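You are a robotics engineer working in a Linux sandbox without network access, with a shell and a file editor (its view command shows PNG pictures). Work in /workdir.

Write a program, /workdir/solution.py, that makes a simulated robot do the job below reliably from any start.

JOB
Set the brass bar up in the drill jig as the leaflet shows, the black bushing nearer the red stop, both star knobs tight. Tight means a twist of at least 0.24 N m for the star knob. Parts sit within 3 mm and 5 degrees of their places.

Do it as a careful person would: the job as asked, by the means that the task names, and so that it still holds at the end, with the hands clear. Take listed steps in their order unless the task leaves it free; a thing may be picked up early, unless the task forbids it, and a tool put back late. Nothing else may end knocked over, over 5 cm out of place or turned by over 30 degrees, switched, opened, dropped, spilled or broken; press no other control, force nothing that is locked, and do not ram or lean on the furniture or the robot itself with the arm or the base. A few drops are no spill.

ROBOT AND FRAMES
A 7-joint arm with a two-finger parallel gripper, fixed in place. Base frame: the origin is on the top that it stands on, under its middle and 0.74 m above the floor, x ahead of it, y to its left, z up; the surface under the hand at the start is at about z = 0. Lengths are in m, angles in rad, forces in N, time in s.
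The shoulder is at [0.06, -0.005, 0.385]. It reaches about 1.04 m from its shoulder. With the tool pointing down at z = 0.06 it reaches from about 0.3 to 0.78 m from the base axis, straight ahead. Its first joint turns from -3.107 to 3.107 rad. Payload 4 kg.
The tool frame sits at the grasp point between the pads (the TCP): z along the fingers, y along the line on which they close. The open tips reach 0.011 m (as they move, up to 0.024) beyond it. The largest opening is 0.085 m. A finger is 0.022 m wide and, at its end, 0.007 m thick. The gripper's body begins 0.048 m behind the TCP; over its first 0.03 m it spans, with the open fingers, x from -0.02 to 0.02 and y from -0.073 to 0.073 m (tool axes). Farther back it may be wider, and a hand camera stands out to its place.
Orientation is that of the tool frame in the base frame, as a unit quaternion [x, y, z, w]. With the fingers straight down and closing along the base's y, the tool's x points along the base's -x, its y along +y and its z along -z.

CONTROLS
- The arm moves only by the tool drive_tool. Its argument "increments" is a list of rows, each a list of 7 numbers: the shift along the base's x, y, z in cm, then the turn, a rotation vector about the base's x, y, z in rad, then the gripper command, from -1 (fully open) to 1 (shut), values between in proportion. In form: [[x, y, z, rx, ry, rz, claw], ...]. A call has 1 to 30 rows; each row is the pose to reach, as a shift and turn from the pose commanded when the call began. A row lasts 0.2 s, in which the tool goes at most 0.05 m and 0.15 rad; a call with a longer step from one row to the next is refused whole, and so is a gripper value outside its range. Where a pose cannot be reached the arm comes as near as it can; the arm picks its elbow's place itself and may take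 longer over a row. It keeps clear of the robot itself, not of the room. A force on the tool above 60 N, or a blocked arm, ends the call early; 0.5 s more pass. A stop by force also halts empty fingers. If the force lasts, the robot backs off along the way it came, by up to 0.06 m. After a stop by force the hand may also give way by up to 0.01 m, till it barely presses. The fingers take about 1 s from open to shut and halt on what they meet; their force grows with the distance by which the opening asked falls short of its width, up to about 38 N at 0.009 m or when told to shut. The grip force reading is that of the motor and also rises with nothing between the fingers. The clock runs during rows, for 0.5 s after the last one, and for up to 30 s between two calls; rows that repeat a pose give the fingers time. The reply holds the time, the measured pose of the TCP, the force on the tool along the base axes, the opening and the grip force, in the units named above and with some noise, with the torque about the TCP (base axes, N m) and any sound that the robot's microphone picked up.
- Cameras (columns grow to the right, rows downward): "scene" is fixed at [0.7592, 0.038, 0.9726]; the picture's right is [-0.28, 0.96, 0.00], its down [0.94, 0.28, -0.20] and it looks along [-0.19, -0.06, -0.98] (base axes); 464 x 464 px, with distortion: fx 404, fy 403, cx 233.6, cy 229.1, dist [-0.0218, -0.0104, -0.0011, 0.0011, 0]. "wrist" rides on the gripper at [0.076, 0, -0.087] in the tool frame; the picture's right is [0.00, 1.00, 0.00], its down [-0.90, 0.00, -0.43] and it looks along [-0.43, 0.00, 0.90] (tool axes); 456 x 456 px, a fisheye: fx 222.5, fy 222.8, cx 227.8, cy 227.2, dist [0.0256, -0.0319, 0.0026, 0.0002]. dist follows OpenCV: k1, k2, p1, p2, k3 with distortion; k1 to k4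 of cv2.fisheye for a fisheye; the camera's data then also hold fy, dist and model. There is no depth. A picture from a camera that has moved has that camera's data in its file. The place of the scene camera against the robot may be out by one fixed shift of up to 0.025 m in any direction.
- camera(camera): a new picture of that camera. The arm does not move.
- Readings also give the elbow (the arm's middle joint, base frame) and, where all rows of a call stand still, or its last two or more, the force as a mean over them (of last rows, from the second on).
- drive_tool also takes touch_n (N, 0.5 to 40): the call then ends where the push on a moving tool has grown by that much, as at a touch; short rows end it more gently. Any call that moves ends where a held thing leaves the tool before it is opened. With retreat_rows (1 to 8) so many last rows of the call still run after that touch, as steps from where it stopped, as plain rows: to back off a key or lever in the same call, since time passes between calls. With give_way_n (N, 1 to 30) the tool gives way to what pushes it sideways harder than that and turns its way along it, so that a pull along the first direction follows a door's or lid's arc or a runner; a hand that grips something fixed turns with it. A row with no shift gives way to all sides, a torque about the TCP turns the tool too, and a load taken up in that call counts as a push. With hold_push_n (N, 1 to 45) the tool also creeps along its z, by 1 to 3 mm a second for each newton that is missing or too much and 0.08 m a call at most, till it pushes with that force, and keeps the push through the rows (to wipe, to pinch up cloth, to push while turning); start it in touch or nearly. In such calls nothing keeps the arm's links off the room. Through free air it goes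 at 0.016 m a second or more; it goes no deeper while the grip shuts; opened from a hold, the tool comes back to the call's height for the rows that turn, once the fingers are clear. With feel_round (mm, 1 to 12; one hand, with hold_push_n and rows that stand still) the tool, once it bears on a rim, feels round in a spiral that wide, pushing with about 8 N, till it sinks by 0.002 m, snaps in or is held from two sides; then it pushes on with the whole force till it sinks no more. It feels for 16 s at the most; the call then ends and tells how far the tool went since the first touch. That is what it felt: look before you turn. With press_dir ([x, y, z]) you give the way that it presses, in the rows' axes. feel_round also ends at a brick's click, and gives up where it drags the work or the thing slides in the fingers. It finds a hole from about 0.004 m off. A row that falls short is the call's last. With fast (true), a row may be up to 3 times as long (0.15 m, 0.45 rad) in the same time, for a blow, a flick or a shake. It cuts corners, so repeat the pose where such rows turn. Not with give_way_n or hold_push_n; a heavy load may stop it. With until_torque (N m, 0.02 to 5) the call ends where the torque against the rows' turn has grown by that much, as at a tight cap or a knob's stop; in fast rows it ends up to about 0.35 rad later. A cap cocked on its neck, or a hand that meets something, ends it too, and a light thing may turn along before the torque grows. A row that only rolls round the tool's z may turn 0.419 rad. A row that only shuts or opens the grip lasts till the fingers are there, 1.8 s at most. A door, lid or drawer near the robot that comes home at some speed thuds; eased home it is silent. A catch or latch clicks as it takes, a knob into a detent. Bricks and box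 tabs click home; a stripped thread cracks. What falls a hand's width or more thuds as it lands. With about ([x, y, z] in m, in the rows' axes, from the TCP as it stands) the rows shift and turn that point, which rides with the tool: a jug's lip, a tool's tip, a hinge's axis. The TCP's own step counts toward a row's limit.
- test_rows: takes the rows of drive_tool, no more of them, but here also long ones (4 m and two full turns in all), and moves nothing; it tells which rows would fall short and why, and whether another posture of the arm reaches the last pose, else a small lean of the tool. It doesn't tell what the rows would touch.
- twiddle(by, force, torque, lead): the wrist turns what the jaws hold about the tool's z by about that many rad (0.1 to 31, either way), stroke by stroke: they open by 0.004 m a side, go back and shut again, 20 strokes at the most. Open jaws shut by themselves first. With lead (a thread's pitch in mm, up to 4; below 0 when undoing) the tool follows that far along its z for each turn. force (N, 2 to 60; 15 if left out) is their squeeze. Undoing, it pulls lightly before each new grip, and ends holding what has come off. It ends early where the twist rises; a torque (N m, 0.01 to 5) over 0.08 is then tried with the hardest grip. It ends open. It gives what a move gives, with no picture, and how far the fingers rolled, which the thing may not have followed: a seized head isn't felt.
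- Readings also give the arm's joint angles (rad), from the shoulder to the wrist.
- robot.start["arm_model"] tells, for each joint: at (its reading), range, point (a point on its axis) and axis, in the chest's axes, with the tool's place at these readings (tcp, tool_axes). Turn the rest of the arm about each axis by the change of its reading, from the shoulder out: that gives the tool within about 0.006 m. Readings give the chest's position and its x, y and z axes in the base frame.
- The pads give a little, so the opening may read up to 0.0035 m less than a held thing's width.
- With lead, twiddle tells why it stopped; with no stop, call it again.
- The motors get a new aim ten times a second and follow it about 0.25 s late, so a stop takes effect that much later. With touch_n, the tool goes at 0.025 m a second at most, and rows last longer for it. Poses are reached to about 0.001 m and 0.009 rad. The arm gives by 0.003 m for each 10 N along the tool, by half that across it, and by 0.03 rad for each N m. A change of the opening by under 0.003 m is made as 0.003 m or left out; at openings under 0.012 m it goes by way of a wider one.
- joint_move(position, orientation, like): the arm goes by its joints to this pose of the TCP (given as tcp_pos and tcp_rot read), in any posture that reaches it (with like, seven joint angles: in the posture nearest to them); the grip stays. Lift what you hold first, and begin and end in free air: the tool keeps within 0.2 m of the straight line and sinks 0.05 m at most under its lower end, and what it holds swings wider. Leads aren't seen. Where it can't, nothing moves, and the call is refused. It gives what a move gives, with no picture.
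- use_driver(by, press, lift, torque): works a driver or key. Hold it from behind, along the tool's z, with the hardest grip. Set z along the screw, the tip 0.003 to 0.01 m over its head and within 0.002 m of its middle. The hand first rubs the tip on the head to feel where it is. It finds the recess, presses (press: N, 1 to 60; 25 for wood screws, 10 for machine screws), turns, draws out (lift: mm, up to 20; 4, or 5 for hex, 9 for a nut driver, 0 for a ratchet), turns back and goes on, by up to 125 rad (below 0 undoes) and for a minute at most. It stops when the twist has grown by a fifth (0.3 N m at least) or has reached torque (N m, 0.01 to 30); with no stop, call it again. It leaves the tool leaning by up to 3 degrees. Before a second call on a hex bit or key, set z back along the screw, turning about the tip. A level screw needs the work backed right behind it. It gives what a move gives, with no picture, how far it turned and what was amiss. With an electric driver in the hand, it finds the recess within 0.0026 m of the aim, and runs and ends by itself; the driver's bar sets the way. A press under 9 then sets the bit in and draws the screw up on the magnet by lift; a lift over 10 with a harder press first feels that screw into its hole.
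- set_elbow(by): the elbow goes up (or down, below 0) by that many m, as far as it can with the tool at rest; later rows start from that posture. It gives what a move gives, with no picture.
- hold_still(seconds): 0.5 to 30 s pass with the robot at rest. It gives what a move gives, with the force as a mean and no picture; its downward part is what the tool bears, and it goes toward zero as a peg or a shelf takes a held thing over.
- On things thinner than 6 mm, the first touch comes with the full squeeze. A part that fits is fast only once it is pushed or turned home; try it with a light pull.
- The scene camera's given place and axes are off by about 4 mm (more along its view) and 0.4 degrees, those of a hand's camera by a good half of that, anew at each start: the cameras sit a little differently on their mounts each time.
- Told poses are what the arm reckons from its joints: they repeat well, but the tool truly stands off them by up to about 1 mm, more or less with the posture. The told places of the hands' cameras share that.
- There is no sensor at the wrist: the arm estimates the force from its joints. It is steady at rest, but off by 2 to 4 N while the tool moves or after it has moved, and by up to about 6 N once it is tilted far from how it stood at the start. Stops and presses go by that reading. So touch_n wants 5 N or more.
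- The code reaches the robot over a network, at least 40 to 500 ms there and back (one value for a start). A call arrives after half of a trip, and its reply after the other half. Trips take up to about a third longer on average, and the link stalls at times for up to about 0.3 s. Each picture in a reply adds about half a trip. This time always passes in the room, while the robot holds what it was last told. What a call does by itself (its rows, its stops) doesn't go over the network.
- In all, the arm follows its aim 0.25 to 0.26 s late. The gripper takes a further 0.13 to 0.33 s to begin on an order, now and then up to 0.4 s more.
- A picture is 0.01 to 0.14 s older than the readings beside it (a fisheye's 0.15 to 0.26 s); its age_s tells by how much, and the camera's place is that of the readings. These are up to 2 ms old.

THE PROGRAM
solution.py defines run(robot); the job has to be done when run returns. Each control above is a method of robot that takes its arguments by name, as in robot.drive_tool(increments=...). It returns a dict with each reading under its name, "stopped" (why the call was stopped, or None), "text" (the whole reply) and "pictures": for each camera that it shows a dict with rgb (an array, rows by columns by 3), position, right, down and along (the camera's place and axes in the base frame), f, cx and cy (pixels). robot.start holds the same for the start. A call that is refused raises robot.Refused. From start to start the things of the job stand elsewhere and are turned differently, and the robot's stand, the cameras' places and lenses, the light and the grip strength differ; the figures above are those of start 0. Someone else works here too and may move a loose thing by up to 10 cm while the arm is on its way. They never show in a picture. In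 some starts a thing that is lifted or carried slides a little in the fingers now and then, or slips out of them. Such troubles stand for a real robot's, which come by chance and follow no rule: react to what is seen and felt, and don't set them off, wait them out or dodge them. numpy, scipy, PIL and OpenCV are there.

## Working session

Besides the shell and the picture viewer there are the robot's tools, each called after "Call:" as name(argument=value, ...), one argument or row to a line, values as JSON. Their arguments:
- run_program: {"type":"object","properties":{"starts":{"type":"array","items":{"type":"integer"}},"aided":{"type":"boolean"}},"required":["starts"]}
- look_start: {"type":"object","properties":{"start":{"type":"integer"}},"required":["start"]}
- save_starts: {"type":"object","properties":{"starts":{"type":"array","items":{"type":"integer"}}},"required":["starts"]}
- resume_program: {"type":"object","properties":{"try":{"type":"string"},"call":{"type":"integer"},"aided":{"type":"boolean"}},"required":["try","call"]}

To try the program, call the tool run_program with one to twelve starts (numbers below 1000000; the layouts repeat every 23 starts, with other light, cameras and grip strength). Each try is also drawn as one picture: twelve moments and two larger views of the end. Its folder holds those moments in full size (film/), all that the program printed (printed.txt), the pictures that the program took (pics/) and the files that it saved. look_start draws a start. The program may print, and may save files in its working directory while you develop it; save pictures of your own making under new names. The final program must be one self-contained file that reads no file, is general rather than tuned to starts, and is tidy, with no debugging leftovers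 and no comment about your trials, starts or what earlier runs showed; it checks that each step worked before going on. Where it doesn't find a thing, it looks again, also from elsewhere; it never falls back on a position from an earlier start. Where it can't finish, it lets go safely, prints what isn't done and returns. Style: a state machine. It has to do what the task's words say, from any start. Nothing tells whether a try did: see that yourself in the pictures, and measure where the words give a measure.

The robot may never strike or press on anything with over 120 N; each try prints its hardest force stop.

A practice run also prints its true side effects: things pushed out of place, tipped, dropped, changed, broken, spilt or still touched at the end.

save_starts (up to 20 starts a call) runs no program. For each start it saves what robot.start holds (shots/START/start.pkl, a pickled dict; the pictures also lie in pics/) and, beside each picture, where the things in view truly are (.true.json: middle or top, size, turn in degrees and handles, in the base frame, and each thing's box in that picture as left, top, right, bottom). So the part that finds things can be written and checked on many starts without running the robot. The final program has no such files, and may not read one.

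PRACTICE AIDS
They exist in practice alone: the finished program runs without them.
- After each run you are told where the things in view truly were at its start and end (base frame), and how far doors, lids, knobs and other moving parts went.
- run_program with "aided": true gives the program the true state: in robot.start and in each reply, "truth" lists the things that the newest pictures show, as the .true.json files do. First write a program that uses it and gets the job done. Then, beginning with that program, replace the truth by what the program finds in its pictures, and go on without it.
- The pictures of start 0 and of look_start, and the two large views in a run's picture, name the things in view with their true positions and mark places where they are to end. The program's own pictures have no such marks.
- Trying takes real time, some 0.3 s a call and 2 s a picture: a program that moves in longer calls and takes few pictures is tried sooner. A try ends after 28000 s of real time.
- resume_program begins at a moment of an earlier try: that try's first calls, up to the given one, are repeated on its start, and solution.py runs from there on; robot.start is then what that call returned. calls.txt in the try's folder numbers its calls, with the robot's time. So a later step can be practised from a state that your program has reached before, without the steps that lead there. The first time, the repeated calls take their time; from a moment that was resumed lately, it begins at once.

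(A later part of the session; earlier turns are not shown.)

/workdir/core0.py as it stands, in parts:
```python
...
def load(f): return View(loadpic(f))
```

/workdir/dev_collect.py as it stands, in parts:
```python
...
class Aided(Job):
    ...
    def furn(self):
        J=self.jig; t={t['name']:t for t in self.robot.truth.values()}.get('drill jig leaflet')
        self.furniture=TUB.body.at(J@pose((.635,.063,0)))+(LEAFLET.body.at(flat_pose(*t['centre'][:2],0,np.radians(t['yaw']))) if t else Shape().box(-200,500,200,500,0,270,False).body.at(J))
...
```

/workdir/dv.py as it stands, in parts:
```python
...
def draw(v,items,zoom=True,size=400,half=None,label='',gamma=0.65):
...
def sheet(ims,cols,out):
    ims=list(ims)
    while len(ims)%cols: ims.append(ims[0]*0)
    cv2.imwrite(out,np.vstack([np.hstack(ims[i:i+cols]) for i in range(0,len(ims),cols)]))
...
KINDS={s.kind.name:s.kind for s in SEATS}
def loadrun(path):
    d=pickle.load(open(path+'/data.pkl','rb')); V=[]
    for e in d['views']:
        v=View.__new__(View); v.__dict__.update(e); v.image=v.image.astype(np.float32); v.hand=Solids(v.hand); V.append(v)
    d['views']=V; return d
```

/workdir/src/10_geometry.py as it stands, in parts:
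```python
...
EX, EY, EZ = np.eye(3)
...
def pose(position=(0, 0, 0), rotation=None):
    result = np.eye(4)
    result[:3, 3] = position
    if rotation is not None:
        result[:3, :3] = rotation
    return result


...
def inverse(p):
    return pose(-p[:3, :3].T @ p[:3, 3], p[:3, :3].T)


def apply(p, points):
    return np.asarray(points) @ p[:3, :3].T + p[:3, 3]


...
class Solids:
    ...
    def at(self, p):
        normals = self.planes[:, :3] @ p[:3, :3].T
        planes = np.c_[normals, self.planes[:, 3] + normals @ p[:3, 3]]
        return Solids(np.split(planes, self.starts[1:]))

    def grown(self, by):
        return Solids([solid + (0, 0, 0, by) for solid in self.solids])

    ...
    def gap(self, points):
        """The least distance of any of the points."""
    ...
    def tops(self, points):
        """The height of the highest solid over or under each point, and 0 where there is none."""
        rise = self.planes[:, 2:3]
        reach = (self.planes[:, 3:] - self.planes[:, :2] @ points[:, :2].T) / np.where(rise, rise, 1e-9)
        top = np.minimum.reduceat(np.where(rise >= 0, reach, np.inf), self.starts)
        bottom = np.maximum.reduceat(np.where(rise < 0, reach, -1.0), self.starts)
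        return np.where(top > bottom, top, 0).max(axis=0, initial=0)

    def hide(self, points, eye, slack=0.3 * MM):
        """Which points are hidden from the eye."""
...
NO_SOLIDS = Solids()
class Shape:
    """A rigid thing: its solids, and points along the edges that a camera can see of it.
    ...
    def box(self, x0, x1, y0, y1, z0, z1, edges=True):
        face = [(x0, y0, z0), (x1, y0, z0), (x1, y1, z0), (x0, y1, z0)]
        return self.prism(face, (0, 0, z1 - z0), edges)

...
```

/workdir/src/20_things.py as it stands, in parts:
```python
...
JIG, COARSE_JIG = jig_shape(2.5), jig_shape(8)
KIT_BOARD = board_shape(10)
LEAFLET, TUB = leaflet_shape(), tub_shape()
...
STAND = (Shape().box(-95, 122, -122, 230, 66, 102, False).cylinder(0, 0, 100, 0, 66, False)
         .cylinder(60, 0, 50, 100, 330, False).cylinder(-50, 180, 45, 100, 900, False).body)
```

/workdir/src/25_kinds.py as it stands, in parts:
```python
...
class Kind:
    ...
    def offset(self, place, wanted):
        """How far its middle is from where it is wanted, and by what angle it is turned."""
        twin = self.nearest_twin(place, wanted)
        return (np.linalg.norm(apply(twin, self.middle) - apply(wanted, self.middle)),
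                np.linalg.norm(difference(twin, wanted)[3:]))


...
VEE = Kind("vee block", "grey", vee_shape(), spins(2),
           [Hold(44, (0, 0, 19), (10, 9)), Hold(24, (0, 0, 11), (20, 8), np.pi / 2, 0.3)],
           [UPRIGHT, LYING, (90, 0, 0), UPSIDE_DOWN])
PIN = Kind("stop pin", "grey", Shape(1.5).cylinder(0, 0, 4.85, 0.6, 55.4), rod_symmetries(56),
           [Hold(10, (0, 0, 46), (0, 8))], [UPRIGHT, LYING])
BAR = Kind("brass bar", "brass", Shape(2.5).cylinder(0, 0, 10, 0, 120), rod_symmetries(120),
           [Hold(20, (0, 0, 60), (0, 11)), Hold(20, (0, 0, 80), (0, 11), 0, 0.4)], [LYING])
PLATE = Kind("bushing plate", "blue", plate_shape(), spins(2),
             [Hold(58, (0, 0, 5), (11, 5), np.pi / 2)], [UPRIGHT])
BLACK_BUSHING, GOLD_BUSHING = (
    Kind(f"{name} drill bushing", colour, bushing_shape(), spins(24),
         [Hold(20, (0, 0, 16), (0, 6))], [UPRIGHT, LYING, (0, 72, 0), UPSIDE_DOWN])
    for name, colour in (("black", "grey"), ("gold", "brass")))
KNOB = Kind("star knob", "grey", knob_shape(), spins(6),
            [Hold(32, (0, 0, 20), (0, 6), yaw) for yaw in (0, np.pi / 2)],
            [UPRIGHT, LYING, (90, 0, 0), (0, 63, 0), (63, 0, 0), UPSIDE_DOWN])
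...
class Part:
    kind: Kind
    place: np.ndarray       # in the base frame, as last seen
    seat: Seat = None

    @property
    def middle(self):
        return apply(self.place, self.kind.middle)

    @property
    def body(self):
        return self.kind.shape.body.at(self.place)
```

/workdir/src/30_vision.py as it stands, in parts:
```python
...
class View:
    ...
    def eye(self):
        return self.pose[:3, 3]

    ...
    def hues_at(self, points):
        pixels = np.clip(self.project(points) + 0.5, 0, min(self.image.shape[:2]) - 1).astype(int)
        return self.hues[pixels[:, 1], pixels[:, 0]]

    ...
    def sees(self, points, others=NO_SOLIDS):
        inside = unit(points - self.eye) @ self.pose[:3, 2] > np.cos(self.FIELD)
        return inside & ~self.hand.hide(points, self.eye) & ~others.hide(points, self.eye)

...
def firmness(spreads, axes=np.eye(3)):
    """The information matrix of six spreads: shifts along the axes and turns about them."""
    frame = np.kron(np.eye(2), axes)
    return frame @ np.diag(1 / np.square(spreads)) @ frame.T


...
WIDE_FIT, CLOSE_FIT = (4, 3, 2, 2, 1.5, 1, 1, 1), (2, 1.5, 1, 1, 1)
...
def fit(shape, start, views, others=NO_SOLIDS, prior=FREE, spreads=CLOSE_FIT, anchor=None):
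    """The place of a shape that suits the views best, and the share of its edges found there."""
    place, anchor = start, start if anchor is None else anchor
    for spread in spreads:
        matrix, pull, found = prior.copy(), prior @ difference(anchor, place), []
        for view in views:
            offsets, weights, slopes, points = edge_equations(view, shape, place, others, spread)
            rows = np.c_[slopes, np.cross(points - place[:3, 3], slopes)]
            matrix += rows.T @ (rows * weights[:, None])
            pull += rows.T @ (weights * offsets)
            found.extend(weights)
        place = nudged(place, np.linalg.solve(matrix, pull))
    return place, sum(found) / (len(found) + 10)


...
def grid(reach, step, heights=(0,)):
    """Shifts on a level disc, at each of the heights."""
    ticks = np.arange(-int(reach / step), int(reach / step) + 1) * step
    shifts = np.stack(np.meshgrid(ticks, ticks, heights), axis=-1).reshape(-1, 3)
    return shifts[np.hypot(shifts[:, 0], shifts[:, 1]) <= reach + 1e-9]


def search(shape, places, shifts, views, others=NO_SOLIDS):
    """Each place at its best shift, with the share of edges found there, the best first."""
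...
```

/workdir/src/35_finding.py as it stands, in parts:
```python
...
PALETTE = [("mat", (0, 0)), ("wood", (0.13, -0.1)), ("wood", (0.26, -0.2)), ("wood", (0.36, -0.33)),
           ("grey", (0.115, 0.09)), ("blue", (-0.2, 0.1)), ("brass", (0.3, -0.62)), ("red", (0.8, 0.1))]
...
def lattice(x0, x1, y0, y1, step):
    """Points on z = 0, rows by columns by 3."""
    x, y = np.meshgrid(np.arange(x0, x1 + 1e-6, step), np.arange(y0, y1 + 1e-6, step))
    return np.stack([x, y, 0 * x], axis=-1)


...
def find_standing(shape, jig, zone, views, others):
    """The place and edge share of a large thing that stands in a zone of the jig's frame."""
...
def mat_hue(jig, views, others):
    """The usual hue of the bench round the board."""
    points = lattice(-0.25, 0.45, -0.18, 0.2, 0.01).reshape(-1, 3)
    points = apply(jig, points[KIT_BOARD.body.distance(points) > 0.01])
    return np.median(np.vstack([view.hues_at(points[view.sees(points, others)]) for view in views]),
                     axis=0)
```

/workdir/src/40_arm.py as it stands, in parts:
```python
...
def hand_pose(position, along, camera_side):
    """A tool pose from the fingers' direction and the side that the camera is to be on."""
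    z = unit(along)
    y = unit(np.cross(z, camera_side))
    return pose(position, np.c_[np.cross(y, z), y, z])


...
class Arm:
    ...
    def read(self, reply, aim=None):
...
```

```bash
cd /workdir && export OMP_NUM_THREADS=1 OPENBLAS_NUM_THREADS=1 && sed -i 's/            found.extend(weights)/            found.extend(weights * spread ** 2)/' src/30_vision.py && cat >> src/35_finding.py <<'E'


class Finder:
    """Finds parts in a few views, by their colour and their edges, among known solids."""

    CELL = 0.004

    def __init__(self, views, mat, known):
        self.views, self.mat, self.known = views, mat, known

    def has_colour(self, view, points, colour):
        names, hues = zip(*PALETTE)
        distances = np.linalg.norm((view.hues_at(points) - self.mat)[:, None] - hues, axis=2)
        return (np.array(names) == colour)[distances.argmin(axis=1)]

    def spots(self, kind, cells):
        """The middles of patches of the kind's colour and size among the cells, clearest first."""
        points = cells.reshape(-1, 3).copy()
        points[:, 2] = self.known.tops(points) + 0.012
        votes, count = np.zeros((2, len(points)))
        for view in self.views:
            seen = view.sees(points, self.known.grown(0.002))
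            votes += seen * self.has_colour(view, points, kind.colour)
            count += seen
        share = (votes / np.maximum(count, 2)).reshape(cells.shape[:2])
        size = max(0.004, kind.radius - 0.035) / self.CELL
        blurred = cv2.GaussianBlur(share, (0, 0), size)
        standing_out = blurred - cv2.GaussianBlur(share, (0, 0), size + 6)
        peaks = (blurred == cv2.dilate(blurred, np.ones((7, 7)))) & (standing_out > 0.3 / size ** 1.5)
        return points[peaks.ravel()][np.argsort(-standing_out[peaks])]

    def nearest_views(self, spot, count=3):
        views = [view for view in self.views if view.sees(spot[None] + 0.01 * EZ, self.known)[0]]
        return sorted(views, key=lambda view: np.linalg.norm(view.eye - spot))[:count]

    def overlap(self, kind, place, views):
        """How well the part's silhouette and the patch of its colour cover each other, 0 to 1."""
        middle, body = apply(place, kind.middle), kind.shape.body.at(place)
        both, either = 0, 10
        for view in views:
            facing = hand_pose(middle, view.eye - middle, view.pose[:3, 0])
            points = apply(facing, grid(kind.radius + 0.008, 0.002))
            points = points[view.sees(points, self.known)]
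            inside = body.hide(2 * points - view.eye, view.eye, 0)
            coloured = self.has_colour(view, points, kind.colour)
            both += np.sum(inside & coloured)
            either += np.sum(inside | coloured)
        return both / either

    def identify(self, kind, spot, reach=0.012):
        """The best pose of a part of that kind near the spot, and how well it suits the views."""
        views = self.nearest_views(spot)
        if len(views) < 2:
            return None, 0
        ground = self.known.tops(spot + grid(0.01, 0.005))
        shifts = grid(reach, 0.002, np.unique([ground.min(), ground.mean(), ground.max()]))
        starts = []
        for guesses in kind.guesses:
            starts += search(kind.shape, pose(spot * (1, 1, 0)) @ guesses, shifts, views, self.known)[:2]
        starts.sort(key=lambda start: -start[1])
        results = []
        for start, _ in starts[:4]:
            place, share = fit(kind.shape, start, views, self.known, spreads=WIDE_FIT)
            results.append((place, share, self.overlap(kind, place, views)))
        return max(results, key=lambda r: r[1] * (r[2]+0.2))
E
cat > u5.py <<'E'
from dv import *
RUNS=(93,94,96,97,98,103,106,108,110,112,113,114)
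def known_of(d,S):
    f=f'runs/013_start{S}/furn.pkl'
    if not os.path.exists(f):
        p=d['jig']; H=[v for v in d['views'] if v.state in('overview','high')]; oth=JIG.body.at(p)+STAND
        L,ls=find_standing(LEAFLET,p,(-0.05,0.35,0.27,0.39),H,oth); T,ts=find_standing(TUB,p,(0.58,0.70,-0.02,0.14),H,oth+LEAFLET.body.at(L))
        pickle.dump((L,T,mat_hue(p,H,oth)),open(f,'wb'))
    L,T,mat=pickle.load(open(f,'rb'))
    return (JIG.body+KIT_BOARD.body).at(d['jig'])+LEAFLET.body.at(L)+TUB.body.at(T)+STAND,mat
if __name__=='__main__':
  for S in map(int,sys.argv[1:]):
    d=loadrun(f'runs/013_start{S}'); J=d['jig']; known,mat=known_of(d,S); V=[v for v in d['views'] if v.state=='survey']
    F=Finder(V,mat,known); cells=apply(J,lattice(-.35,.55,-.3,.3,F.CELL)); T=[(n,apply(p,KINDS[n].middle),p) for n,p,_ in d['parts']]
    print('==',S)
    for kinds in ([PLATE],[BAR],[GOLD_BUSHING],[VEE,KNOB,BLACK_BUSHING]):
        t=time.time(); sp=F.spots(kinds[0],cells); t=time.time()-t
        for s in sp:
            n,c,p=min(T,key=lambda t:np.linalg.norm((t[1]-s)[:2])); t1=time.time(); r=[F.identify(k,s,0.012+0.012*(k.radius>.05)) for k in kinds]
            print(' ',(apply(inverse(J),s)*1000).round(),n[:9],round(np.linalg.norm((c-s)[:2])*1000),' | '.join('%s %.2f %.2f %s'%(k.name[:5],x[1],x[2],'(%.1f %.0f)'%tuple(np.array(k.offset(x[0],p))*(1000,57)) if k.name==n else '') if x[0] is not None else '-' for k,x in zip(kinds,r)),'%.1f %.1fs'%(t,time.time()-t1))
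            ok=[(x[1]*(x[2]+.2),k,x[0]) for k,x in zip(kinds,r) if x[0] is not None and k.name==n and np.linalg.norm((c-s)[:2])<0.03]
            if ok: F.known=F.known+ok[0][1].shape.body.at(ok[0][2])
E
python u5.py 93 96 113 108
```

```text
== 93
  [ 110. -152.   12.] bushing p 7 bushi 0.60 0.95 (1.2 0) 2.5 0.7s
  [318. 284.  67.] brass bar 69 - 2.5 0.0s
  [298. 224.  12.] brass bar 21 brass 0.59 0.68 (0.6 0) 2.7 0.7s
  [330. -32.  18.] gold dril 2 brass 0.12 0.11  2.7 0.6s
  [330. -28.  18.] gold dril 3 gold  0.39 0.63 (0.7 2) 2.1 0.4s
  [298. 216.  28.] brass bar 20 gold  0.24 0.25  2.1 0.4s
  [278. 228.  29.] brass bar 42 gold  0.24 0.36  2.1 0.4s
  [290. 272.  46.] brass bar 63 - 2.1 0.0s
  [354. 188.  29.] brass bar 45 gold  0.24 0.29  2.1 0.4s
  [286. -24.  18.] star knob 5 vee b 0.20 0.46  | star  0.43 0.64 (0.8 5) | black 0.21 0.42  3.0 3.2s
  [-110.  116.   18.] vee block 9 vee b 0.38 0.32 (1.2 2) | star  0.18 0.26  | black 0.13 0.46  3.0 2.1s
  [-134.  -72.   18.] vee block 4 vee b 0.39 0.57 (0.7 0) | star  0.24 0.60  | black 0.18 0.38  3.0 2.1s
  [ 266. -140.   12.] black dri 6 vee b 0.11 0.14  | star  0.20 0.25  | black 0.48 0.49 (1.2 2) 3.0 1.9s
  [150. -68.  18.] bushing p 100 vee b 0.14 0.28  | star  0.13 0.29  | black 0.11 0.43  3.0 2.5s
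  [ 46. 252.  26.] vee block 214 vee b 0.40 0.00 (220.3 143) | star  0.19 0.41  | black 0.17 0.22  3.0 2.4s
  [194. 256.  23.] brass bar 130 vee b 0.24 0.48  | star  0.18 0.48  | black 0.16 0.35  3.0 2.6s
  [102. -68.  18.] bushing p 91 vee b 0.14 0.25  | star  0.18 0.34  | black 0.15 0.31  3.0 2.6s
  [250. 252.  12.] brass bar 77 vee b 0.37 0.39  | star  0.23 0.26  | black 0.25 0.43  3.0 2.7s
  [370. 268.  33.] brass bar 75 vee b 0.44 0.77  | star  0.24 0.35  | black 0.21 0.43  3.0 2.3s
  [318. 256.  14.] brass bar 41 vee b 0.46 0.29  | star  0.19 0.43  | black 0.34 0.21  3.0 2.8s
  [290. 256.  16.] brass bar 49 vee b 0.56 0.29  | star  0.27 0.37  | black 0.23 0.35  3.0 2.6s
  [ 90. 256.  30.] brass bar 231 vee b 0.24 0.61  | star  0.25 0.00  | black 0.40 0.00  3.0 2.3s
  [ 94. 256.  30.] brass bar 227 vee b 0.25 0.58  | star  0.19 0.17  | black 0.15 0.38  3.0 2.2s
  [ 98. 256.  30.] brass bar 223 vee b 0.25 0.59  | star  0.20 0.19  | black 0.16 0.41  3.0 2.3s
  [102. 256.  29.] brass bar 219 vee b 0.25 0.58  | star  0.19 0.26  | black 0.16 0.41  3.0 2.3s
  [106. 260.  37.] brass bar 216 vee b 0.25 0.56  | star  0.16 0.43  | black 0.15 0.34  3.0 2.3s
  [-58. -32.  37.] vee block 89 vee b 0.11 0.54 (85.9 57) | star  0.15 0.47  | black 0.07 0.36  3.0 2.3s
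  [110. 260.  36.] brass bar 212 vee b 0.20 0.28  | star  0.17 0.49  | black 0.13 0.33  3.0 2.7s
  [114. 260.  36.] brass bar 208 vee b 0.18 0.47  | star  0.17 0.54  | black 0.14 0.37  3.0 2.8s
  [122. 260.  36.] brass bar 201 vee b 0.27 0.63  | star  0.21 0.56  | black 0.26 0.24  3.0 2.5s
  [118. 260.  36.] brass bar 205 vee b 0.16 0.52  | star  0.21 0.57  | black 0.23 0.31  3.0 2.7s
  [122. 264.  43.] brass bar 202 vee b 0.17 0.52  | star  0.33 0.00  | black 0.25 0.28  3.0 2.4s
  [ 466. -172.   13.] star knob 11 - | - | - 3.0 0.0s
  [66. 32. 37.] vee block 193 vee b 0.18 0.44 (203.3 167) | star  0.14 0.38  | black 0.03 0.23  3.0 2.6s
  [ 66. -32.  37.] bushing p 134 vee b 0.08 0.42  | star  0.08 0.28  | black 0.02 0.38  3.0 2.4s
  [62. 32. 37.] vee block 189 vee b 0.16 0.49 (201.2 167) | star  0.15 0.35  | black 0.04 0.27  3.0 2.6s
  [66. 28. 37.] bushing p 191 vee b 0.17 0.49  | star  0.15 0.35  | black 0.05 0.25  3.0 2.9s
  [ 62. -32.  37.] bushing p 135 vee b 0.12 0.32  | star  0.06 0.35  | black 0.04 0.31  3.0 2.3s
  [ 66. -28.  37.] bushing p 137 vee b 0.10 0.41  | star  0.08 0.28  | black 0.02 0.38  3.0 2.6s
  [58. 32. 37.] vee block 185 vee b 0.16 0.44 (200.4 41) | star  0.15 0.35  | black 0.05 0.22  3.0 3.1s
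  [-34. -32.  37.] vee block 111 vee b 0.15 0.36 (122.0 99) | star  0.14 0.42  | black 0.08 0.34  3.0 2.2s
  [66. 24. 37.] bushing p 188 vee b 0.17 0.45  | star  0.12 0.36  | black 0.04 0.25  3.0 2.3s
  [62. 28. 37.] vee block 191 vee b 0.18 0.44 (203.3 167) | star  0.15 0.35  | black 0.05 0.22  3.0 2.2s
  [ 58. -32.  37.] bushing p 136 vee b 0.06 0.35  | star  0.06 0.31  | black 0.02 0.38  3.0 2.4s
  [ 66. -24.  37.] bushing p 141 vee b 0.07 0.33  | star  0.09 0.25  | black 0.01 0.25  3.0 2.1s
  [ 62. -28.  37.] bushing p 139 vee b 0.12 0.31  | star  0.05 0.43  | black 0.03 0.28  3.0 2.2s
  [54. 32. 37.] vee block 182 vee b 0.12 0.39 (187.0 178) | star  0.15 0.35  | black 0.09 0.22  3.0 2.1s
  [66. 20. 37.] bushing p 184 vee b 0.13 0.44  | star  0.14 0.35  | black 0.04 0.28  3.0 3.1s
  [ 54. -32.  37.] bushing p 138 vee b 0.06 0.39  | star  0.07 0.31  | black 0.03 0.29  3.0 2.5s
  [58. 28. 37.] vee block 187 vee b 0.17 0.49 (201.3 167) | star  0.14 0.35  | black 0.06 0.24  3.0 2.1s
  [ 66. -20.  37.] bushing p 145 vee b 0.12 0.28  | star  0.09 0.25  | black 0.04 0.21  3.0 2.2s
  [62. 24. 37.] bushing p 189 vee b 0.12 0.43  | star  0.14 0.35  | black 0.06 0.24  3.0 2.3s
  [50. 32. 37.] vee block 178 vee b 0.12 0.39 (187.0 178) | star  0.17 0.21  | black 0.07 0.28  3.0 2.4s
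  [66. 16. 37.] bushing p 180 vee b 0.18 0.45  | star  0.16 0.21  | black 0.08 0.27  3.0 2.0s
  [ 58. -28.  37.] bushing p 140 vee b 0.10 0.40  | star  0.05 0.27  | black 0.02 0.37  3.0 1.9s
  [ 62. -24.  37.] bushing p 143 vee b 0.12 0.31  | star  0.08 0.25  | black 0.01 0.26  3.0 1.9s
  [422.  68.  18.] stop pin 31 vee b 0.11 0.03  | star  0.13 0.08  | black 0.15 0.12  3.0 2.2s
  [ 50. -32.  37.] bushing p 140 vee b 0.06 0.29  | star  0.07 0.32  | black 0.03 0.33  3.0 2.0s
  [ 66. -16.  37.] bushing p 149 vee b 0.10 0.28  | star  0.09 0.26  | black 0.04 0.21  3.0 1.9s
  [46. 32. 37.] vee block 175 vee b 0.12 0.39 (187.0 178) | star  0.13 0.34  | black 0.06 0.22  3.0 2.0s
  [54. 28. 37.] vee block 184 vee b 0.12 0.39 (187.0 178) | star  0.12 0.32  | black 0.05 0.25  3.0 1.9s
  [66. 12. 37.] bushing p 176 vee b 0.12 0.42  | star  0.07 0.40  | black 0.07 0.26  3.0 1.9s
  [62. 20. 37.] bushing p 185 vee b 0.18 0.45  | star  0.14 0.35  | black 0.10 0.21  3.0 2.0s
  [ 46. -32.  37.] bushing p 141 vee b 0.06 0.38  | star  0.08 0.32  | black 0.04 0.31  3.0 2.0s
  [ 66. -12.  37.] bushing p 153 vee b 0.07 0.33  | star  0.10 0.26  | black 0.03 0.22  3.0 2.0s
  [58. 24. 37.] vee block 189 vee b 0.18 0.44 (203.3 167) | star  0.13 0.37  | black 0.07 0.30  3.0 2.1s
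== 96
  [ 194. -116.   12.] bushing p 2 bushi 0.67 0.93 (1.0 1) 2.8 1.0s
  [174. 236.  44.] brass bar 197 - 2.8 0.0s
  [ 10. 152.  18.] brass bar 16 brass 0.51 0.83 (2.1 0) 2.0 0.8s
  [ 450. -128.   13.] gold dril 2 brass 0.11 0.19  2.0 0.4s
  [ 450. -128.   13.] gold dril 2 gold  0.50 0.82 (1.2 2) 3.0 0.4s
  [ 38. 144.  33.] brass bar 45 gold  0.26 0.30  3.0 0.4s
  [-14. 144.  28.] brass bar 13 - 3.0 0.0s
  [-34. 140.  33.] brass bar 32 - 3.0 0.0s
  [274.  48.  18.] star knob 5 vee b 0.13 0.45  | star  0.39 0.66 (0.8 7) | black 0.21 0.39  4.0 3.1s
  [474.  20.  13.] star knob 9 vee b 0.30 0.64  | star  0.40 0.65 (3.4 15) | black 0.46 0.40  4.0 1.7s
  [414. -68.  18.] black dri 5 vee b 0.11 0.13  | star  0.20 0.24  | black 0.55 0.50 (1.4 1) 4.0 2.2s
  [-242.  100.   11.] vee block 4 vee b 0.40 0.78 (0.5 1) | star  0.21 0.48  | black 0.24 0.43  4.0 2.2s
  [-74. 212.  15.] brass bar 89 vee b 0.14 0.43  | star  0.18 0.36  | black 0.27 0.26  4.0 2.2s
  [138. -68.  18.] bushing p 76 vee b 0.15 0.27  | star  0.17 0.34  | black 0.26 0.31  4.0 3.4s
  [-74. -32.  37.] vee block 113 vee b 0.16 0.56 (126.6 109) | star  0.21 0.41  | black 0.08 0.39  4.0 2.0s
  [-178.  -64.   11.] vee block 4 - | - | - 4.0 0.0s
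  [114. -68.  18.] bushing p 95 vee b 0.14 0.19  | star  0.19 0.32  | black 0.23 0.36  4.0 3.4s
  [-70.  36.  37.] brass bar 135 vee b 0.20 0.51  | star  0.16 0.43  | black 0.13 0.39  4.0 2.1s
  [ 70. -32.  37.] bushing p 152 vee b 0.26 0.45  | star  0.20 0.42  | black 0.08 0.44  4.0 2.1s
  [ 70. -28.  37.] bushing p 154 vee b 0.24 0.44  | star  0.17 0.40  | black 0.11 0.40  4.0 2.1s
  [ 66. -32.  37.] bushing p 155 vee b 0.23 0.47  | star  0.17 0.43  | black 0.13 0.43  4.0 2.2s
  [-66.  -0.  71.] vee block 132 - | - | - 4.0 0.0s
  [ 70. -24.  37.] bushing p 156 vee b 0.21 0.53  | star  0.17 0.44  | black 0.08 0.38  4.0 2.2s
  [ 62. -32.  37.] bushing p 158 vee b 0.25 0.46  | star  0.19 0.41  | black 0.08 0.31  4.0 2.2s
  [ 66. -28.  37.] bushing p 157 vee b 0.25 0.45  | star  0.17 0.39  | black 0.07 0.44  4.0 2.0s
  [206. 224.  20.] star knob 190 - | - | - 4.0 0.0s
  [-30.  32.  37.] brass bar 125 vee b 0.12 0.49  | star  0.18 0.25  | black 0.08 0.31  4.0 2.0s
  [ 58. -32.  37.] bushing p 162 vee b 0.24 0.45  | star  0.19 0.42  | black 0.08 0.30  4.0 1.9s
  [ 66. -24.  37.] bushing p 159 vee b 0.24 0.44  | star  0.16 0.38  | black 0.12 0.38  4.0 1.9s
  [ -82. -200.  113.] vee block 169 - | - | - 4.0 0.0s
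  [ 62. -28.  37.] bushing p 160 vee b 0.23 0.48  | star  0.18 0.42  | black 0.07 0.40  4.0 1.9s
  [ 54. -32.  37.] bushing p 165 vee b 0.17 0.64  | star  0.19 0.39  | black 0.11 0.31  4.0 1.9s
  [ 50. -32.  37.] bushing p 169 vee b 0.17 0.64  | star  0.18 0.51  | black 0.10 0.29  4.0 1.9s
  [ 58. -28.  37.] bushing p 164 vee b 0.21 0.52  | star  0.18 0.42  | black 0.05 0.35  4.0 2.0s
  [ 62. -24.  37.] bushing p 163 vee b 0.21 0.56  | star  0.17 0.38  | black 0.07 0.34  4.0 2.1s
  [ 46. -32.  37.] bushing p 172 vee b 0.16 0.61  | star  0.19 0.51  | black 0.09 0.31  4.0 2.0s
  [ 42. -32.  37.] bushing p 175 vee b 0.14 0.53  | star  0.19 0.51  | black 0.10 0.31  4.0 2.0s
  [ 54. -28.  37.] bushing p 167 vee b 0.17 0.65  | star  0.18 0.42  | black 0.05 0.33  4.0 2.1s
  [ 30. -32.  37.] bushing p 186 vee b 0.21 0.74  | star  0.26 0.64  | black 0.10 0.31  4.0 1.9s
  [ 38. -32.  37.] bushing p 179 vee b 0.20 0.72  | star  0.22 0.63  | black 0.09 0.35  4.0 1.9s
  [ 34. -32.  37.] bushing p 182 vee b 0.20 0.75  | star  0.27 0.65  | black 0.11 0.30  4.0 2.1s
  [ 58. -24.  37.] bushing p 166 vee b 0.20 0.59  | star  0.16 0.39  | black 0.06 0.38  4.0 1.9s
  [502. -36.  13.] star knob 64 vee b 0.15 0.17  | star  0.30 0.00 (75.2 121) | black 0.12 0.21  4.0 2.2s
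  [174. 220.  14.] brass bar 191 - | - | - 4.0 0.0s
  [ 50. -28.  37.] bushing p 171 vee b 0.18 0.64  | star  0.18 0.43  | black 0.06 0.33  4.0 1.9s
== 113
  [218. -20.  18.] bushing p 6 bushi 0.65 0.76 (0.8 0) 2.1 1.3s
  [258. 268.  38.] brass bar 207 - 2.1 0.0s
  [ 66. 184.  13.] brass bar 11 brass 0.47 0.79 (2.0 0) 2.4 0.7s
  [454.  20.  14.] gold dril 3 - 2.4 0.0s
  [ 54. 192.  31.] brass bar 25 gold  0.25 0.38  2.5 0.4s
  [446.  20.  14.] gold dril 10 - 2.5 0.0s
  [ 82. 156.  37.] brass bar 22 gold  0.20 0.13  2.5 0.4s
  [322. -48.  18.] star knob 5 vee b 0.18 0.54  | star  0.49 0.75 (3.1 10) | black 0.19 0.46  2.0 2.1s
  [394. -84.  14.] star knob 8 vee b 0.17 0.48  | star  0.45 0.66 (1.9 3) | black 0.24 0.42  2.0 2.2s
  [-166.   32.   18.] vee block 8 vee b 0.35 0.57 (0.3 1) | star  0.23 0.44  | black 0.20 0.36  2.0 3.3s
  [-158.  -40.   18.] vee block 6 vee b 0.42 0.53 (0.4 0) | star  0.16 0.49  | black 0.15 0.45  2.0 3.3s
  [ 462. -128.   14.] black dri 5 vee b 0.19 0.11  | star  0.20 0.15  | black 0.45 0.30 (1.6 4) 2.0 1.8s
  [146. -64.  18.] bushing p 89 vee b 0.13 0.27  | star  0.12 0.29  | black 0.13 0.26  2.0 3.5s
  [-18. 260.  13.] brass bar 124 - | - | - 2.0 0.0s
  [62. 32. 37.] brass bar 144 vee b 0.12 0.40  | star  0.14 0.39  | black 0.09 0.27  2.0 2.8s
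  [58. 32. 37.] brass bar 144 vee b 0.13 0.41  | star  0.14 0.39  | black 0.09 0.24  2.0 2.8s
  [62. 28. 37.] brass bar 148 vee b 0.08 0.46  | star  0.14 0.39  | black 0.08 0.28  2.0 2.7s
  [ 62. -20.  37.] bushing p 158 vee b 0.08 0.51  | star  0.11 0.51  | black 0.07 0.29  2.0 2.8s
  [294. 256.  18.] stop pin 200 - | - | - 2.0 0.0s
  [294. 260.  26.] stop pin 203 - | - | - 2.0 0.0s
  [54. 32. 37.] brass bar 145 vee b 0.11 0.41  | star  0.14 0.39  | black 0.09 0.24  2.0 2.8s
  [122. -64.  18.] bushing p 110 vee b 0.13 0.20  | star  0.13 0.26  | black 0.11 0.28  2.0 3.6s
  [62. 24. 37.] brass bar 152 vee b 0.11 0.41  | star  0.13 0.41  | black 0.09 0.29  2.0 2.9s
  [58. 28. 37.] brass bar 148 vee b 0.11 0.41  | star  0.14 0.39  | black 0.08 0.28  2.0 2.9s
  [ 62. -16.  37.] bushing p 158 vee b 0.09 0.44  | star  0.11 0.51  | black 0.06 0.30  2.0 2.8s
  [50. 32. 37.] brass bar 145 vee b 0.14 0.46  | star  0.06 0.36  | black 0.09 0.24  2.0 2.9s
  [-42.  32.  37.] vee block 117 vee b 0.15 0.36 (114.3 95) | star  0.08 0.35  | black 0.10 0.34  2.0 3.1s
  [-38. -24.  37.] vee block 115 vee b 0.15 0.61 (106.8 169) | star  0.13 0.44  | black 0.06 0.41  2.0 3.0s
  [62. 20. 37.] brass bar 156 vee b 0.08 0.45  | star  0.08 0.36  | black 0.10 0.27  2.0 2.8s
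  [258. 256.  16.] brass bar 202 - | - | - 2.0 0.0s
  [54. 28. 37.] brass bar 149 vee b 0.08 0.46  | star  0.14 0.39  | black 0.10 0.26  2.0 2.9s
  [58. 24. 37.] brass bar 152 vee b 0.08 0.46  | star  0.08 0.44  | black 0.09 0.25  2.0 2.8s
  [ 62. -12.  37.] bushing p 158 vee b 0.08 0.48  | star  0.10 0.46  | black 0.07 0.30  2.0 2.6s
  [-38.  32.  37.] vee block 121 vee b 0.14 0.35 (114.2 94) | star  0.08 0.37  | black 0.10 0.35  2.0 2.8s
  [-34. -24.  37.] vee block 119 vee b 0.17 0.61 (108.5 172) | star  0.13 0.43  | black 0.06 0.40  2.0 2.8s
  [46. 32. 37.] brass bar 146 vee b 0.11 0.48  | star  0.07 0.36  | black 0.07 0.28  2.0 2.8s
  [62. 16. 37.] brass bar 160 vee b 0.08 0.46  | star  0.08 0.36  | black 0.10 0.27  2.0 2.8s
  [ 58. -16.  37.] bushing p 162 vee b 0.09 0.48  | star  0.11 0.51  | black 0.07 0.29  2.0 2.6s
  [ 82. 268.  27.] brass bar 93 - | - | - 2.0 0.0s
  [-74. 264.  13.] brass bar 171 - | - | - 2.0 0.0s
  [-30. -24.  37.] vee block 123 vee b 0.16 0.56 (123.9 176) | star  0.09 0.48  | black 0.06 0.39  2.0 2.8s
  [-34.  32.  37.] vee block 125 vee b 0.10 0.36 (118.7 99) | star  0.10 0.37  | black 0.08 0.26  2.0 2.8s
  [62. -8. 37.] bushing p 158 vee b 0.09 0.44  | star  0.10 0.36  | black 0.06 0.27  2.0 2.7s
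  [102. 268.  28.] brass bar 97 - | - | - 2.0 0.0s
  [42. 32. 37.] brass bar 147 vee b 0.14 0.46  | star  0.05 0.31  | black 0.07 0.28  2.0 2.9s
  [62. 12. 37.] bushing p 160 vee b 0.07 0.40  | star  0.10 0.36  | black 0.09 0.25  2.0 2.9s
  [134. 268.  30.] brass bar 111 - | - | - 2.0 0.0s
  [50. 28. 37.] brass bar 149 vee b 0.12 0.48  | star  0.07 0.36  | black 0.09 0.24  2.0 2.9s
  [-38. -20.  37.] vee block 116 vee b 0.18 0.59 (109.5 175) | star  0.11 0.47  | black 0.09 0.30  2.0 2.9s
  [-26. -24.  37.] vee block 127 vee b 0.16 0.55 (124.1 178) | star  0.12 0.48  | black 0.10 0.40  2.0 2.8s
  [58. 20. 37.] brass bar 156 vee b 0.10 0.56  | star  0.08 0.37  | black 0.09 0.26  2.0 2.8s
  [-30.  32.  37.] vee block 129 vee b 0.07 0.44 (139.6 99) | star  0.06 0.36  | black 0.06 0.26  2.0 2.8s
  [174. 264.  25.] brass bar 135 - | - | - 2.0 0.0s
== 108
  [154. -92.  12.] bushing p 3 bushi 0.78 0.95 (0.1 0) 2.1 1.0s
  [254. 256.  47.] brass bar 125 - 2.1 0.0s
  [166. 164.  18.] brass bar 3 - 2.2 0.0s
  [334. -88.  12.] black dri 63 brass 0.22 0.16  2.2 1.0s
  [334. -92.  12.] black dri 62 gold  0.48 0.84  2.1 0.5s
  [150. 120.  18.] brass bar 50 - 2.1 0.0s
  [178. 192.  12.] brass bar 28 - 2.1 0.0s
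  [162. 152.  18.] brass bar 16 - 2.1 0.0s
  [ 274. -108.   12.] black dri 1 vee b 0.15 0.19  | star  0.20 0.27  | black 0.45 0.60 (0.3 1) 2.1 2.3s
  [-186.  -68.   12.] vee block 10 vee b 0.40 0.55 (0.2 0) | star  0.19 0.49  | black 0.17 0.34  2.1 1.8s
  [-174.   36.   12.] vee block 6 vee b 0.41 0.73 (0.8 1) | star  0.17 0.55  | black 0.16 0.50  2.1 2.4s
  [254.  24.  18.] star knob 9 vee b 0.19 0.33  | star  0.54 0.50 (0.5 1) | black 0.29 0.37  2.1 2.4s
  [110. -68.  18.] bushing p 52 vee b 0.16 0.35  | star  0.18 0.29  | black 0.19 0.45  2.1 3.6s
  [ 90. -68.  18.] bushing p 71 vee b 0.20 0.29  | star  0.18 0.38  | black 0.18 0.36  2.1 3.7s
  [466.  52.  12.] star knob 6 - | - | - 2.1 0.0s
  [394.  72.  28.] stop pin 12 - | - | - 2.1 0.0s
  [-62. 204.  15.] vee block 199 - | - | - 2.1 0.0s
  [62. 28. 37.] bushing p 153 vee b 0.09 0.38  | star  0.11 0.46  | black 0.05 0.29  2.1 3.1s
  [-190.  172.  115.] vee block 138 - | - | - 2.1 0.0s
  [ 62. -28.  37.] bushing p 114 vee b 0.10 0.37  | star  0.11 0.43  | black 0.05 0.41  2.1 3.4s
  [ 14. 216.  21.] brass bar 160 - | - | - 2.1 0.0s
  [54. 32. 37.] bushing p 161 vee b 0.11 0.46  | star  0.11 0.46  | black 0.05 0.29  2.1 3.6s
  [62. 24. 37.] bushing p 149 vee b 0.07 0.50  | star  0.11 0.46  | black 0.11 0.23  2.1 4.4s
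  [58. 28. 37.] bushing p 155 vee b 0.08 0.39  | star  0.11 0.46  | black 0.07 0.23  2.1 3.3s
  [270. 244.  21.] brass bar 129 - | - | - 2.1 0.0s
  [ 62. -24.  37.] bushing p 116 vee b 0.10 0.44  | star  0.11 0.42  | black 0.03 0.43  2.1 3.6s
  [ 58. -28.  37.] bushing p 118 vee b 0.10 0.44  | star  0.08 0.53  | black 0.04 0.39  2.1 3.4s
  [50. 32. 37.] bushing p 163 vee b 0.12 0.40  | star  0.07 0.37  | black 0.04 0.29  2.1 4.6s
  [62. 20. 37.] bushing p 146 vee b 0.08 0.41  | star  0.11 0.49  | black 0.11 0.23  2.1 3.3s
  [522. 188. 112.] star knob 145 - | - | - 2.1 0.0s
  [54. 28. 37.] bushing p 158 vee b 0.09 0.38  | star  0.11 0.49  | black 0.06 0.28  2.1 3.2s
  [58. 24. 37.] bushing p 152 vee b 0.10 0.33  | star  0.11 0.46  | black 0.09 0.29  2.1 3.4s
  [ 62. -20.  37.] bushing p 119 vee b 0.09 0.42  | star  0.08 0.53  | black 0.04 0.24  2.1 5.0s
  [262. 276.  83.] brass bar 145 - | - | - 2.1 0.0s
  [46. 32. 37.] bushing p 166 vee b 0.07 0.42  | star  0.11 0.32  | black 0.06 0.26  2.1 3.1s
  [-38.  32.  37.] vee block 130 vee b 0.10 0.37 (117.4 71) | star  0.13 0.43  | black 0.09 0.25  2.1 4.0s
  [62. 16. 37.] bushing p 143 vee b 0.11 0.33  | star  0.10 0.35  | black 0.08 0.25  2.1 4.3s
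  [ 54. -28.  37.] bushing p 121 vee b 0.11 0.45  | star  0.11 0.43  | black 0.04 0.39  2.1 3.8s
  [ 58. -24.  37.] bushing p 120 vee b 0.10 0.45  | star  0.11 0.46  | black 0.04 0.25  2.1 4.5s
  [ 62. -16.  37.] bushing p 121 vee b 0.09 0.42  | star  0.11 0.36  | black 0.04 0.30  2.1 3.5s
  [-34.  32.  37.] vee block 134 vee b 0.09 0.36 (127.6 70) | star  0.14 0.41  | black 0.09 0.25  2.1 3.4s
  [42. 32. 37.] bushing p 169 vee b 0.07 0.42  | star  0.12 0.33  | black 0.06 0.26  2.1 5.0s
  [50. 28. 37.] bushing p 160 vee b 0.09 0.38  | star  0.07 0.36  | black 0.07 0.23  2.1 7.6s
  [62. 12. 37.] bushing p 140 vee b 0.09 0.39  | star  0.11 0.33  | black 0.07 0.26  2.1 7.1s
  [58. 20. 37.] bushing p 149 vee b 0.11 0.33  | star  0.11 0.46  | black 0.11 0.20  2.1 6.9s
```

```bash
cd /workdir && export OMP_NUM_THREADS=1 OPENBLAS_NUM_THREADS=1 && python - <<'E'
p='src/35_finding.py'; s=open(p).read()
s=s[:s.index('class Finder:')]+'''class Finder:
    """Finds parts in a few views by their colour and their edges.

    The floor is what they can lie on, besides the bench; the screens are all that can hide them.
    """

    CELL = 0.004
    LEAST_MERIT = 0.17
    RESTING = firmness([0.01, 0.01, 0.003, 0.15, 0.15, 0.5])

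    def __init__(self, views, mat, floor, screens):
        self.views, self.mat, self.floor, self.screens = views, mat, floor, screens

    def has_colour(self, view, points, colour):
        names, hues = zip(*PALETTE)
        distances = np.linalg.norm((view.hues_at(points) - self.mat)[:, None] - hues, axis=2)
        return (np.array(names) == colour)[distances.argmin(axis=1)]

    def overlap(self, kind, place, views):
        """How well the part's silhouette and the patch of its colour cover each other, 0 to 1."""
        middle, body = apply(place, kind.middle), kind.shape.body.at(place)
        both, either = 0, 20
        for view in views:
            facing = hand_pose(middle, view.eye - middle, view.pose[:3, 0])
            points = apply(facing, grid(kind.radius + 0.008, 0.002))
            points = points[view.sees(points, self.screens)]
            inside = body.hide(2 * points - view.eye, view.eye, 0)
            coloured = self.has_colour(view, points, kind.colour)
            both += np.sum(inside & coloured)
            either += np.sum(inside | coloured)
        return both / either

    def refine(self, kind, start, views):
        place, share = fit(kind.shape, start, views, self.screens, self.RESTING, WIDE_FIT)
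        self.dbg = (share, self.overlap(kind, place, views))
        return Part(kind, place, share * (0.25 + self.overlap(kind, place, views)))

    def identify(self, kinds, spot):
        """The part of one of these kinds that suits the views best near the spot."""
        views = sorted(self.views, key=lambda view: np.linalg.norm(view.eye - spot))
        near = spot + grid(0.01, 0.005)
        views = [view for view in views if view.sees(near + 0.008 * EZ, self.screens).mean() > 0.5][:3]
        ground = self.floor.tops(near)
        heights = np.unique([ground.min(), ground.mean(), ground.max()])
        found = []
        for kind in kinds:
            shifts, starts = grid(0.008 + kind.radius / 4, 0.002, heights), []
            for guesses in kind.guesses:
                places = pose(spot * (1, 1, 0)) @ guesses
                starts += search(kind.shape, places, shifts, views, self.screens)[:2]
            starts.sort(key=lambda start: -start[1])
            found += [self.refine(kind, start, views) for start, _ in starts[:4]]
        return max(found, key=lambda part: part.merit)

    def spots(self, kind, points, seen):
        """The middles of patches of the kind's colour and size, the clearest first."""
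        flat = points.reshape(-1, 3)
        votes = sum(mask & self.has_colour(view, flat, kind.colour)
                    for view, mask in zip(self.views, seen))
        share = (votes / np.maximum(sum(seen), 1.5)).reshape(points.shape[:2])
        size = max(0.004, kind.radius - 0.035) / self.CELL
        standing_out = cv2.GaussianBlur(share, (0, 0), size) - cv2.GaussianBlur(share, (0, 0), size + 6)
        peaks = standing_out >= np.maximum(cv2.dilate(standing_out, np.ones((7, 7))), 0.25 / size)
        return points[peaks][np.argsort(-standing_out[peaks])]

    def find_all(self, frame, zone):
        """The parts that lie in a zone, beside the jig."""
        points = apply(frame, lattice(*zone, self.CELL))
        flat = points.reshape(-1, 3)
        flat[:, 2] = np.minimum(self.floor.tops(flat), 0.012) + 0.01
        seen = [view.sees(flat, self.screens.grown(0.003)) for view in self.views]
        parts = []
        for kinds in ([PLATE], [BAR], [VEE, KNOB, BLACK_BUSHING], [GOLD_BUSHING]):
            for spot in self.spots(kinds[0], points, seen):
                if any(part.body.gap(spot[None]) < 0.005 for part in parts):
                    continue
                part = self.identify(kinds, spot)
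                self.tried.append(part)
                if part.merit > self.LEAST_MERIT:
                    parts.append(part)
                    self.screens += part.body
                    for view, mask in zip(self.views, seen):
                        mask &= ~part.body.grown(0.003).hide(flat, view.eye)
        return parts
'''
open(p,'w').write(s)
p='src/25_kinds.py'; s=open(p).read()
s=s.replace('''    seat: Seat = None
''','''    merit: float = 0.0      # how well that suited the pictures
    seat: Seat = None
''')
open(p,'w').write(s)
E
cat > u5.py <<'E'
from dv import *
RUNS=(93,94,96,97,98,103,106,108,110,112,113,114)
def known_of(d,S):
    f=f'runs/013_start{S}/furn.pkl'
    if not os.path.exists(f):
        p=d['jig']; H=[v for v in d['views'] if v.state in('overview','high')]; oth=JIG.body.at(p)+STAND
        L,ls=find_standing(LEAFLET,p,(-0.05,0.35,0.27,0.39),H,oth); T,ts=find_standing(TUB,p,(0.58,0.70,-0.02,0.14),H,oth+LEAFLET.body.at(L))
        pickle.dump((L,T,mat_hue(p,H,oth)),open(f,'wb'))
    L,T,mat=pickle.load(open(f,'rb'))
    return (JIG.body+KIT_BOARD.body).at(d['jig']),LEAFLET.body.at(L)+TUB.body.at(T),mat
if __name__=='__main__':
  for S in map(int,sys.argv[1:]):
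    d=loadrun(f'runs/013_start{S}'); J=d['jig']; floor,furn,mat=known_of(d,S); V=[v for v in d['views'] if v.state=='survey']
    F=Finder(V,mat,floor,floor+(furn+STAND).grown(0.006)); F.tried=[]; t=time.time(); P=F.find_all(J,(-.35,.55,-.3,.3)); out=[]; used=set()
    for n,p,_ in d['parts']:
        k=KINDS[n]
        if k is PIN: continue
        c=[q for q in F.tried if np.linalg.norm(q.middle-apply(p,k.middle))<0.02]; q=max(c,key=lambda q:q.merit) if c else None; used|=set(c)
        e=q and np.array(k.offset(q.place,p))*(1000,57)
        out.append(n[:4]+(' MISS' if not q else ' WRONG(%s %.2f)'%(q.kind.name[:4],q.merit) if q.kind is not k else ' %.2f'%q.merit+('(%.0f,%.0f)'%tuple(e) if e[0]>3 or e[1]>8 else '')))
    print(S,'%.0fs'%(time.time()-t),' '.join(out),'| false',len(F.tried)-len(used),['%s %.2f %s'%(q.kind.name[:4],q.merit,(apply(inverse(J),q.middle)*1000).round()) for q in F.tried if q not in used and q.merit>0.13],flush=True)
E
(python u5.py 93 94 96 97 98 103 > /tmp/a & python u5.py 106 108 110 112 113 114 > /tmp/b; wait; cat /tmp/a /tmp/b)
```

```text
93 80s star 0.38 gold 0.34 star 0.33(6,54) blac 0.34 bush 0.72 vee  0.32 vee  0.21 bras 0.54 | false 8 ['blac 0.20 [382. 258.  11.]', 'vee  0.25 [286. 252.  13.]']
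94 55s bush 0.78 gold 0.46 star 0.28 blac 0.30 star 0.39 bras 0.50 vee  0.26 vee  MISS | false 6 ['vee  0.33 [-153.   -9.   21.]', 'star 0.13 [103. -63.  16.]']
96 59s star 0.35 star 0.32(4,20) blac 0.38 gold 0.52 bush 0.79 bras 0.54 vee  0.41 vee  0.48 | false 3 ['blac 0.15 [137. -60.  19.]']
97 64s bush 0.79 star 0.40 star 0.40 blac 0.31 gold 0.46 bras 0.48 vee  0.32 vee  0.29 | false 15 ['vee  0.13 [372. 250.  13.]', 'star 0.18 [-222.  199.   14.]', 'vee  0.14 [310. 250.  15.]', 'blac 0.15 [-264.  216.   11.]']
98 45s gold 0.37 bras 0.47 star 0.38 blac 0.37 star 0.23 bush 0.80 vee  0.37 vee  0.31 | false 10 ['vee  0.16 [207. 274.   5.]', 'vee  0.14 [273. 277.   5.]', 'vee  0.14 [121. 257.  15.]', 'star 0.18 [-12. 234.  17.]']
103 42s bush 0.80 star 0.45 blac 0.29 star 0.41 gold 0.49 bras 0.67 vee  0.39 vee  0.34 | false 9 ['star 0.14 [ 93. 212.  13.]', 'star 0.20 [-21. 225.  18.]', 'star 0.13 [-64. 214.  16.]', 'vee  0.17 [221. 223.  13.]', 'vee  0.17 [287. 222.  16.]', 'vee  0.17 [239. 222.  20.]']
106 65s blac 0.29 star 0.34 bras 0.32(13,10) gold 0.39 star 0.36 bush 0.60 vee  0.14 vee  0.26 | false 4 ['star 0.28 [279. 268.  15.]']
108 61s bras 0.66 star 0.39 star 0.47 gold MISS blac 0.37 bush 0.94 vee  0.28 vee  0.39 | false 7 ['blac 0.13 [121. -70.  16.]', 'vee  0.16 [392.  81.  36.]', 'gold 0.52 [331. -90.  11.]']
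110 82s bush 0.63 star 0.42(1,9) blac 0.25 star 0.37 gold 0.42 bras 0.45(7,2) vee  0.30 vee  0.46 | false 11 ['vee  0.16 [283. 231.  15.]', 'vee  0.14 [313. 232.  21.]', 'vee  0.17 [246. 234.  17.]', 'gold 0.21 [ 38. 199.  10.]']
112 32s bras 0.67 blac 0.37 star 0.41 star 0.38 bush 0.67 gold 0.41 vee  0.36(1,8) vee  0.35 | false 2 []
113 38s bras 0.45 vee  0.31 vee  0.33 bush 0.65 star 0.50(3,10) star 0.40 blac 0.24 gold 0.37(3,165) | false 5 ['star 0.20 [-41. 257.  15.]']
114 33s gold 0.30 star 0.47 blac 0.32 star 0.26(5,119) bush 0.74 bras 0.47 vee  0.21 vee  0.31(12,177) | false 5 ['vee  0.13 [-14. 250.  21.]', 'vee  0.17 [298. 261.  16.]']
```

```bash
cd /workdir && export OMP_NUM_THREADS=1 OPENBLAS_NUM_THREADS=1 && cat > u6.py <<'E'
from u5 import *
ims=[]
ST=Shape(8).box(-95,122,-122,230,66,102)
for S,idx in ((103,(2,4,5)),(93,(5,)),(97,(0,5)),(96,(0,1))):
    d=loadrun(f'runs/013_start{S}'); L,T,mat=pickle.load(open(f'runs/013_start{S}/furn.pkl','rb')); V=[v for v in d['views'] if v.state=='survey']
    for i in idx: ims.append(draw(V[i],[(LEAFLET,L,NO_SOLIDS),(TUB,T,NO_SOLIDS),(ST,np.eye(4),NO_SOLIDS),(KIT_BOARD,d['jig'],NO_SOLIDS)],zoom=False,size=500,gamma=1,label=str(S)))
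sheet(ims,4,'v/a.png')
E
python u6.py
```

```text
(no output)
```

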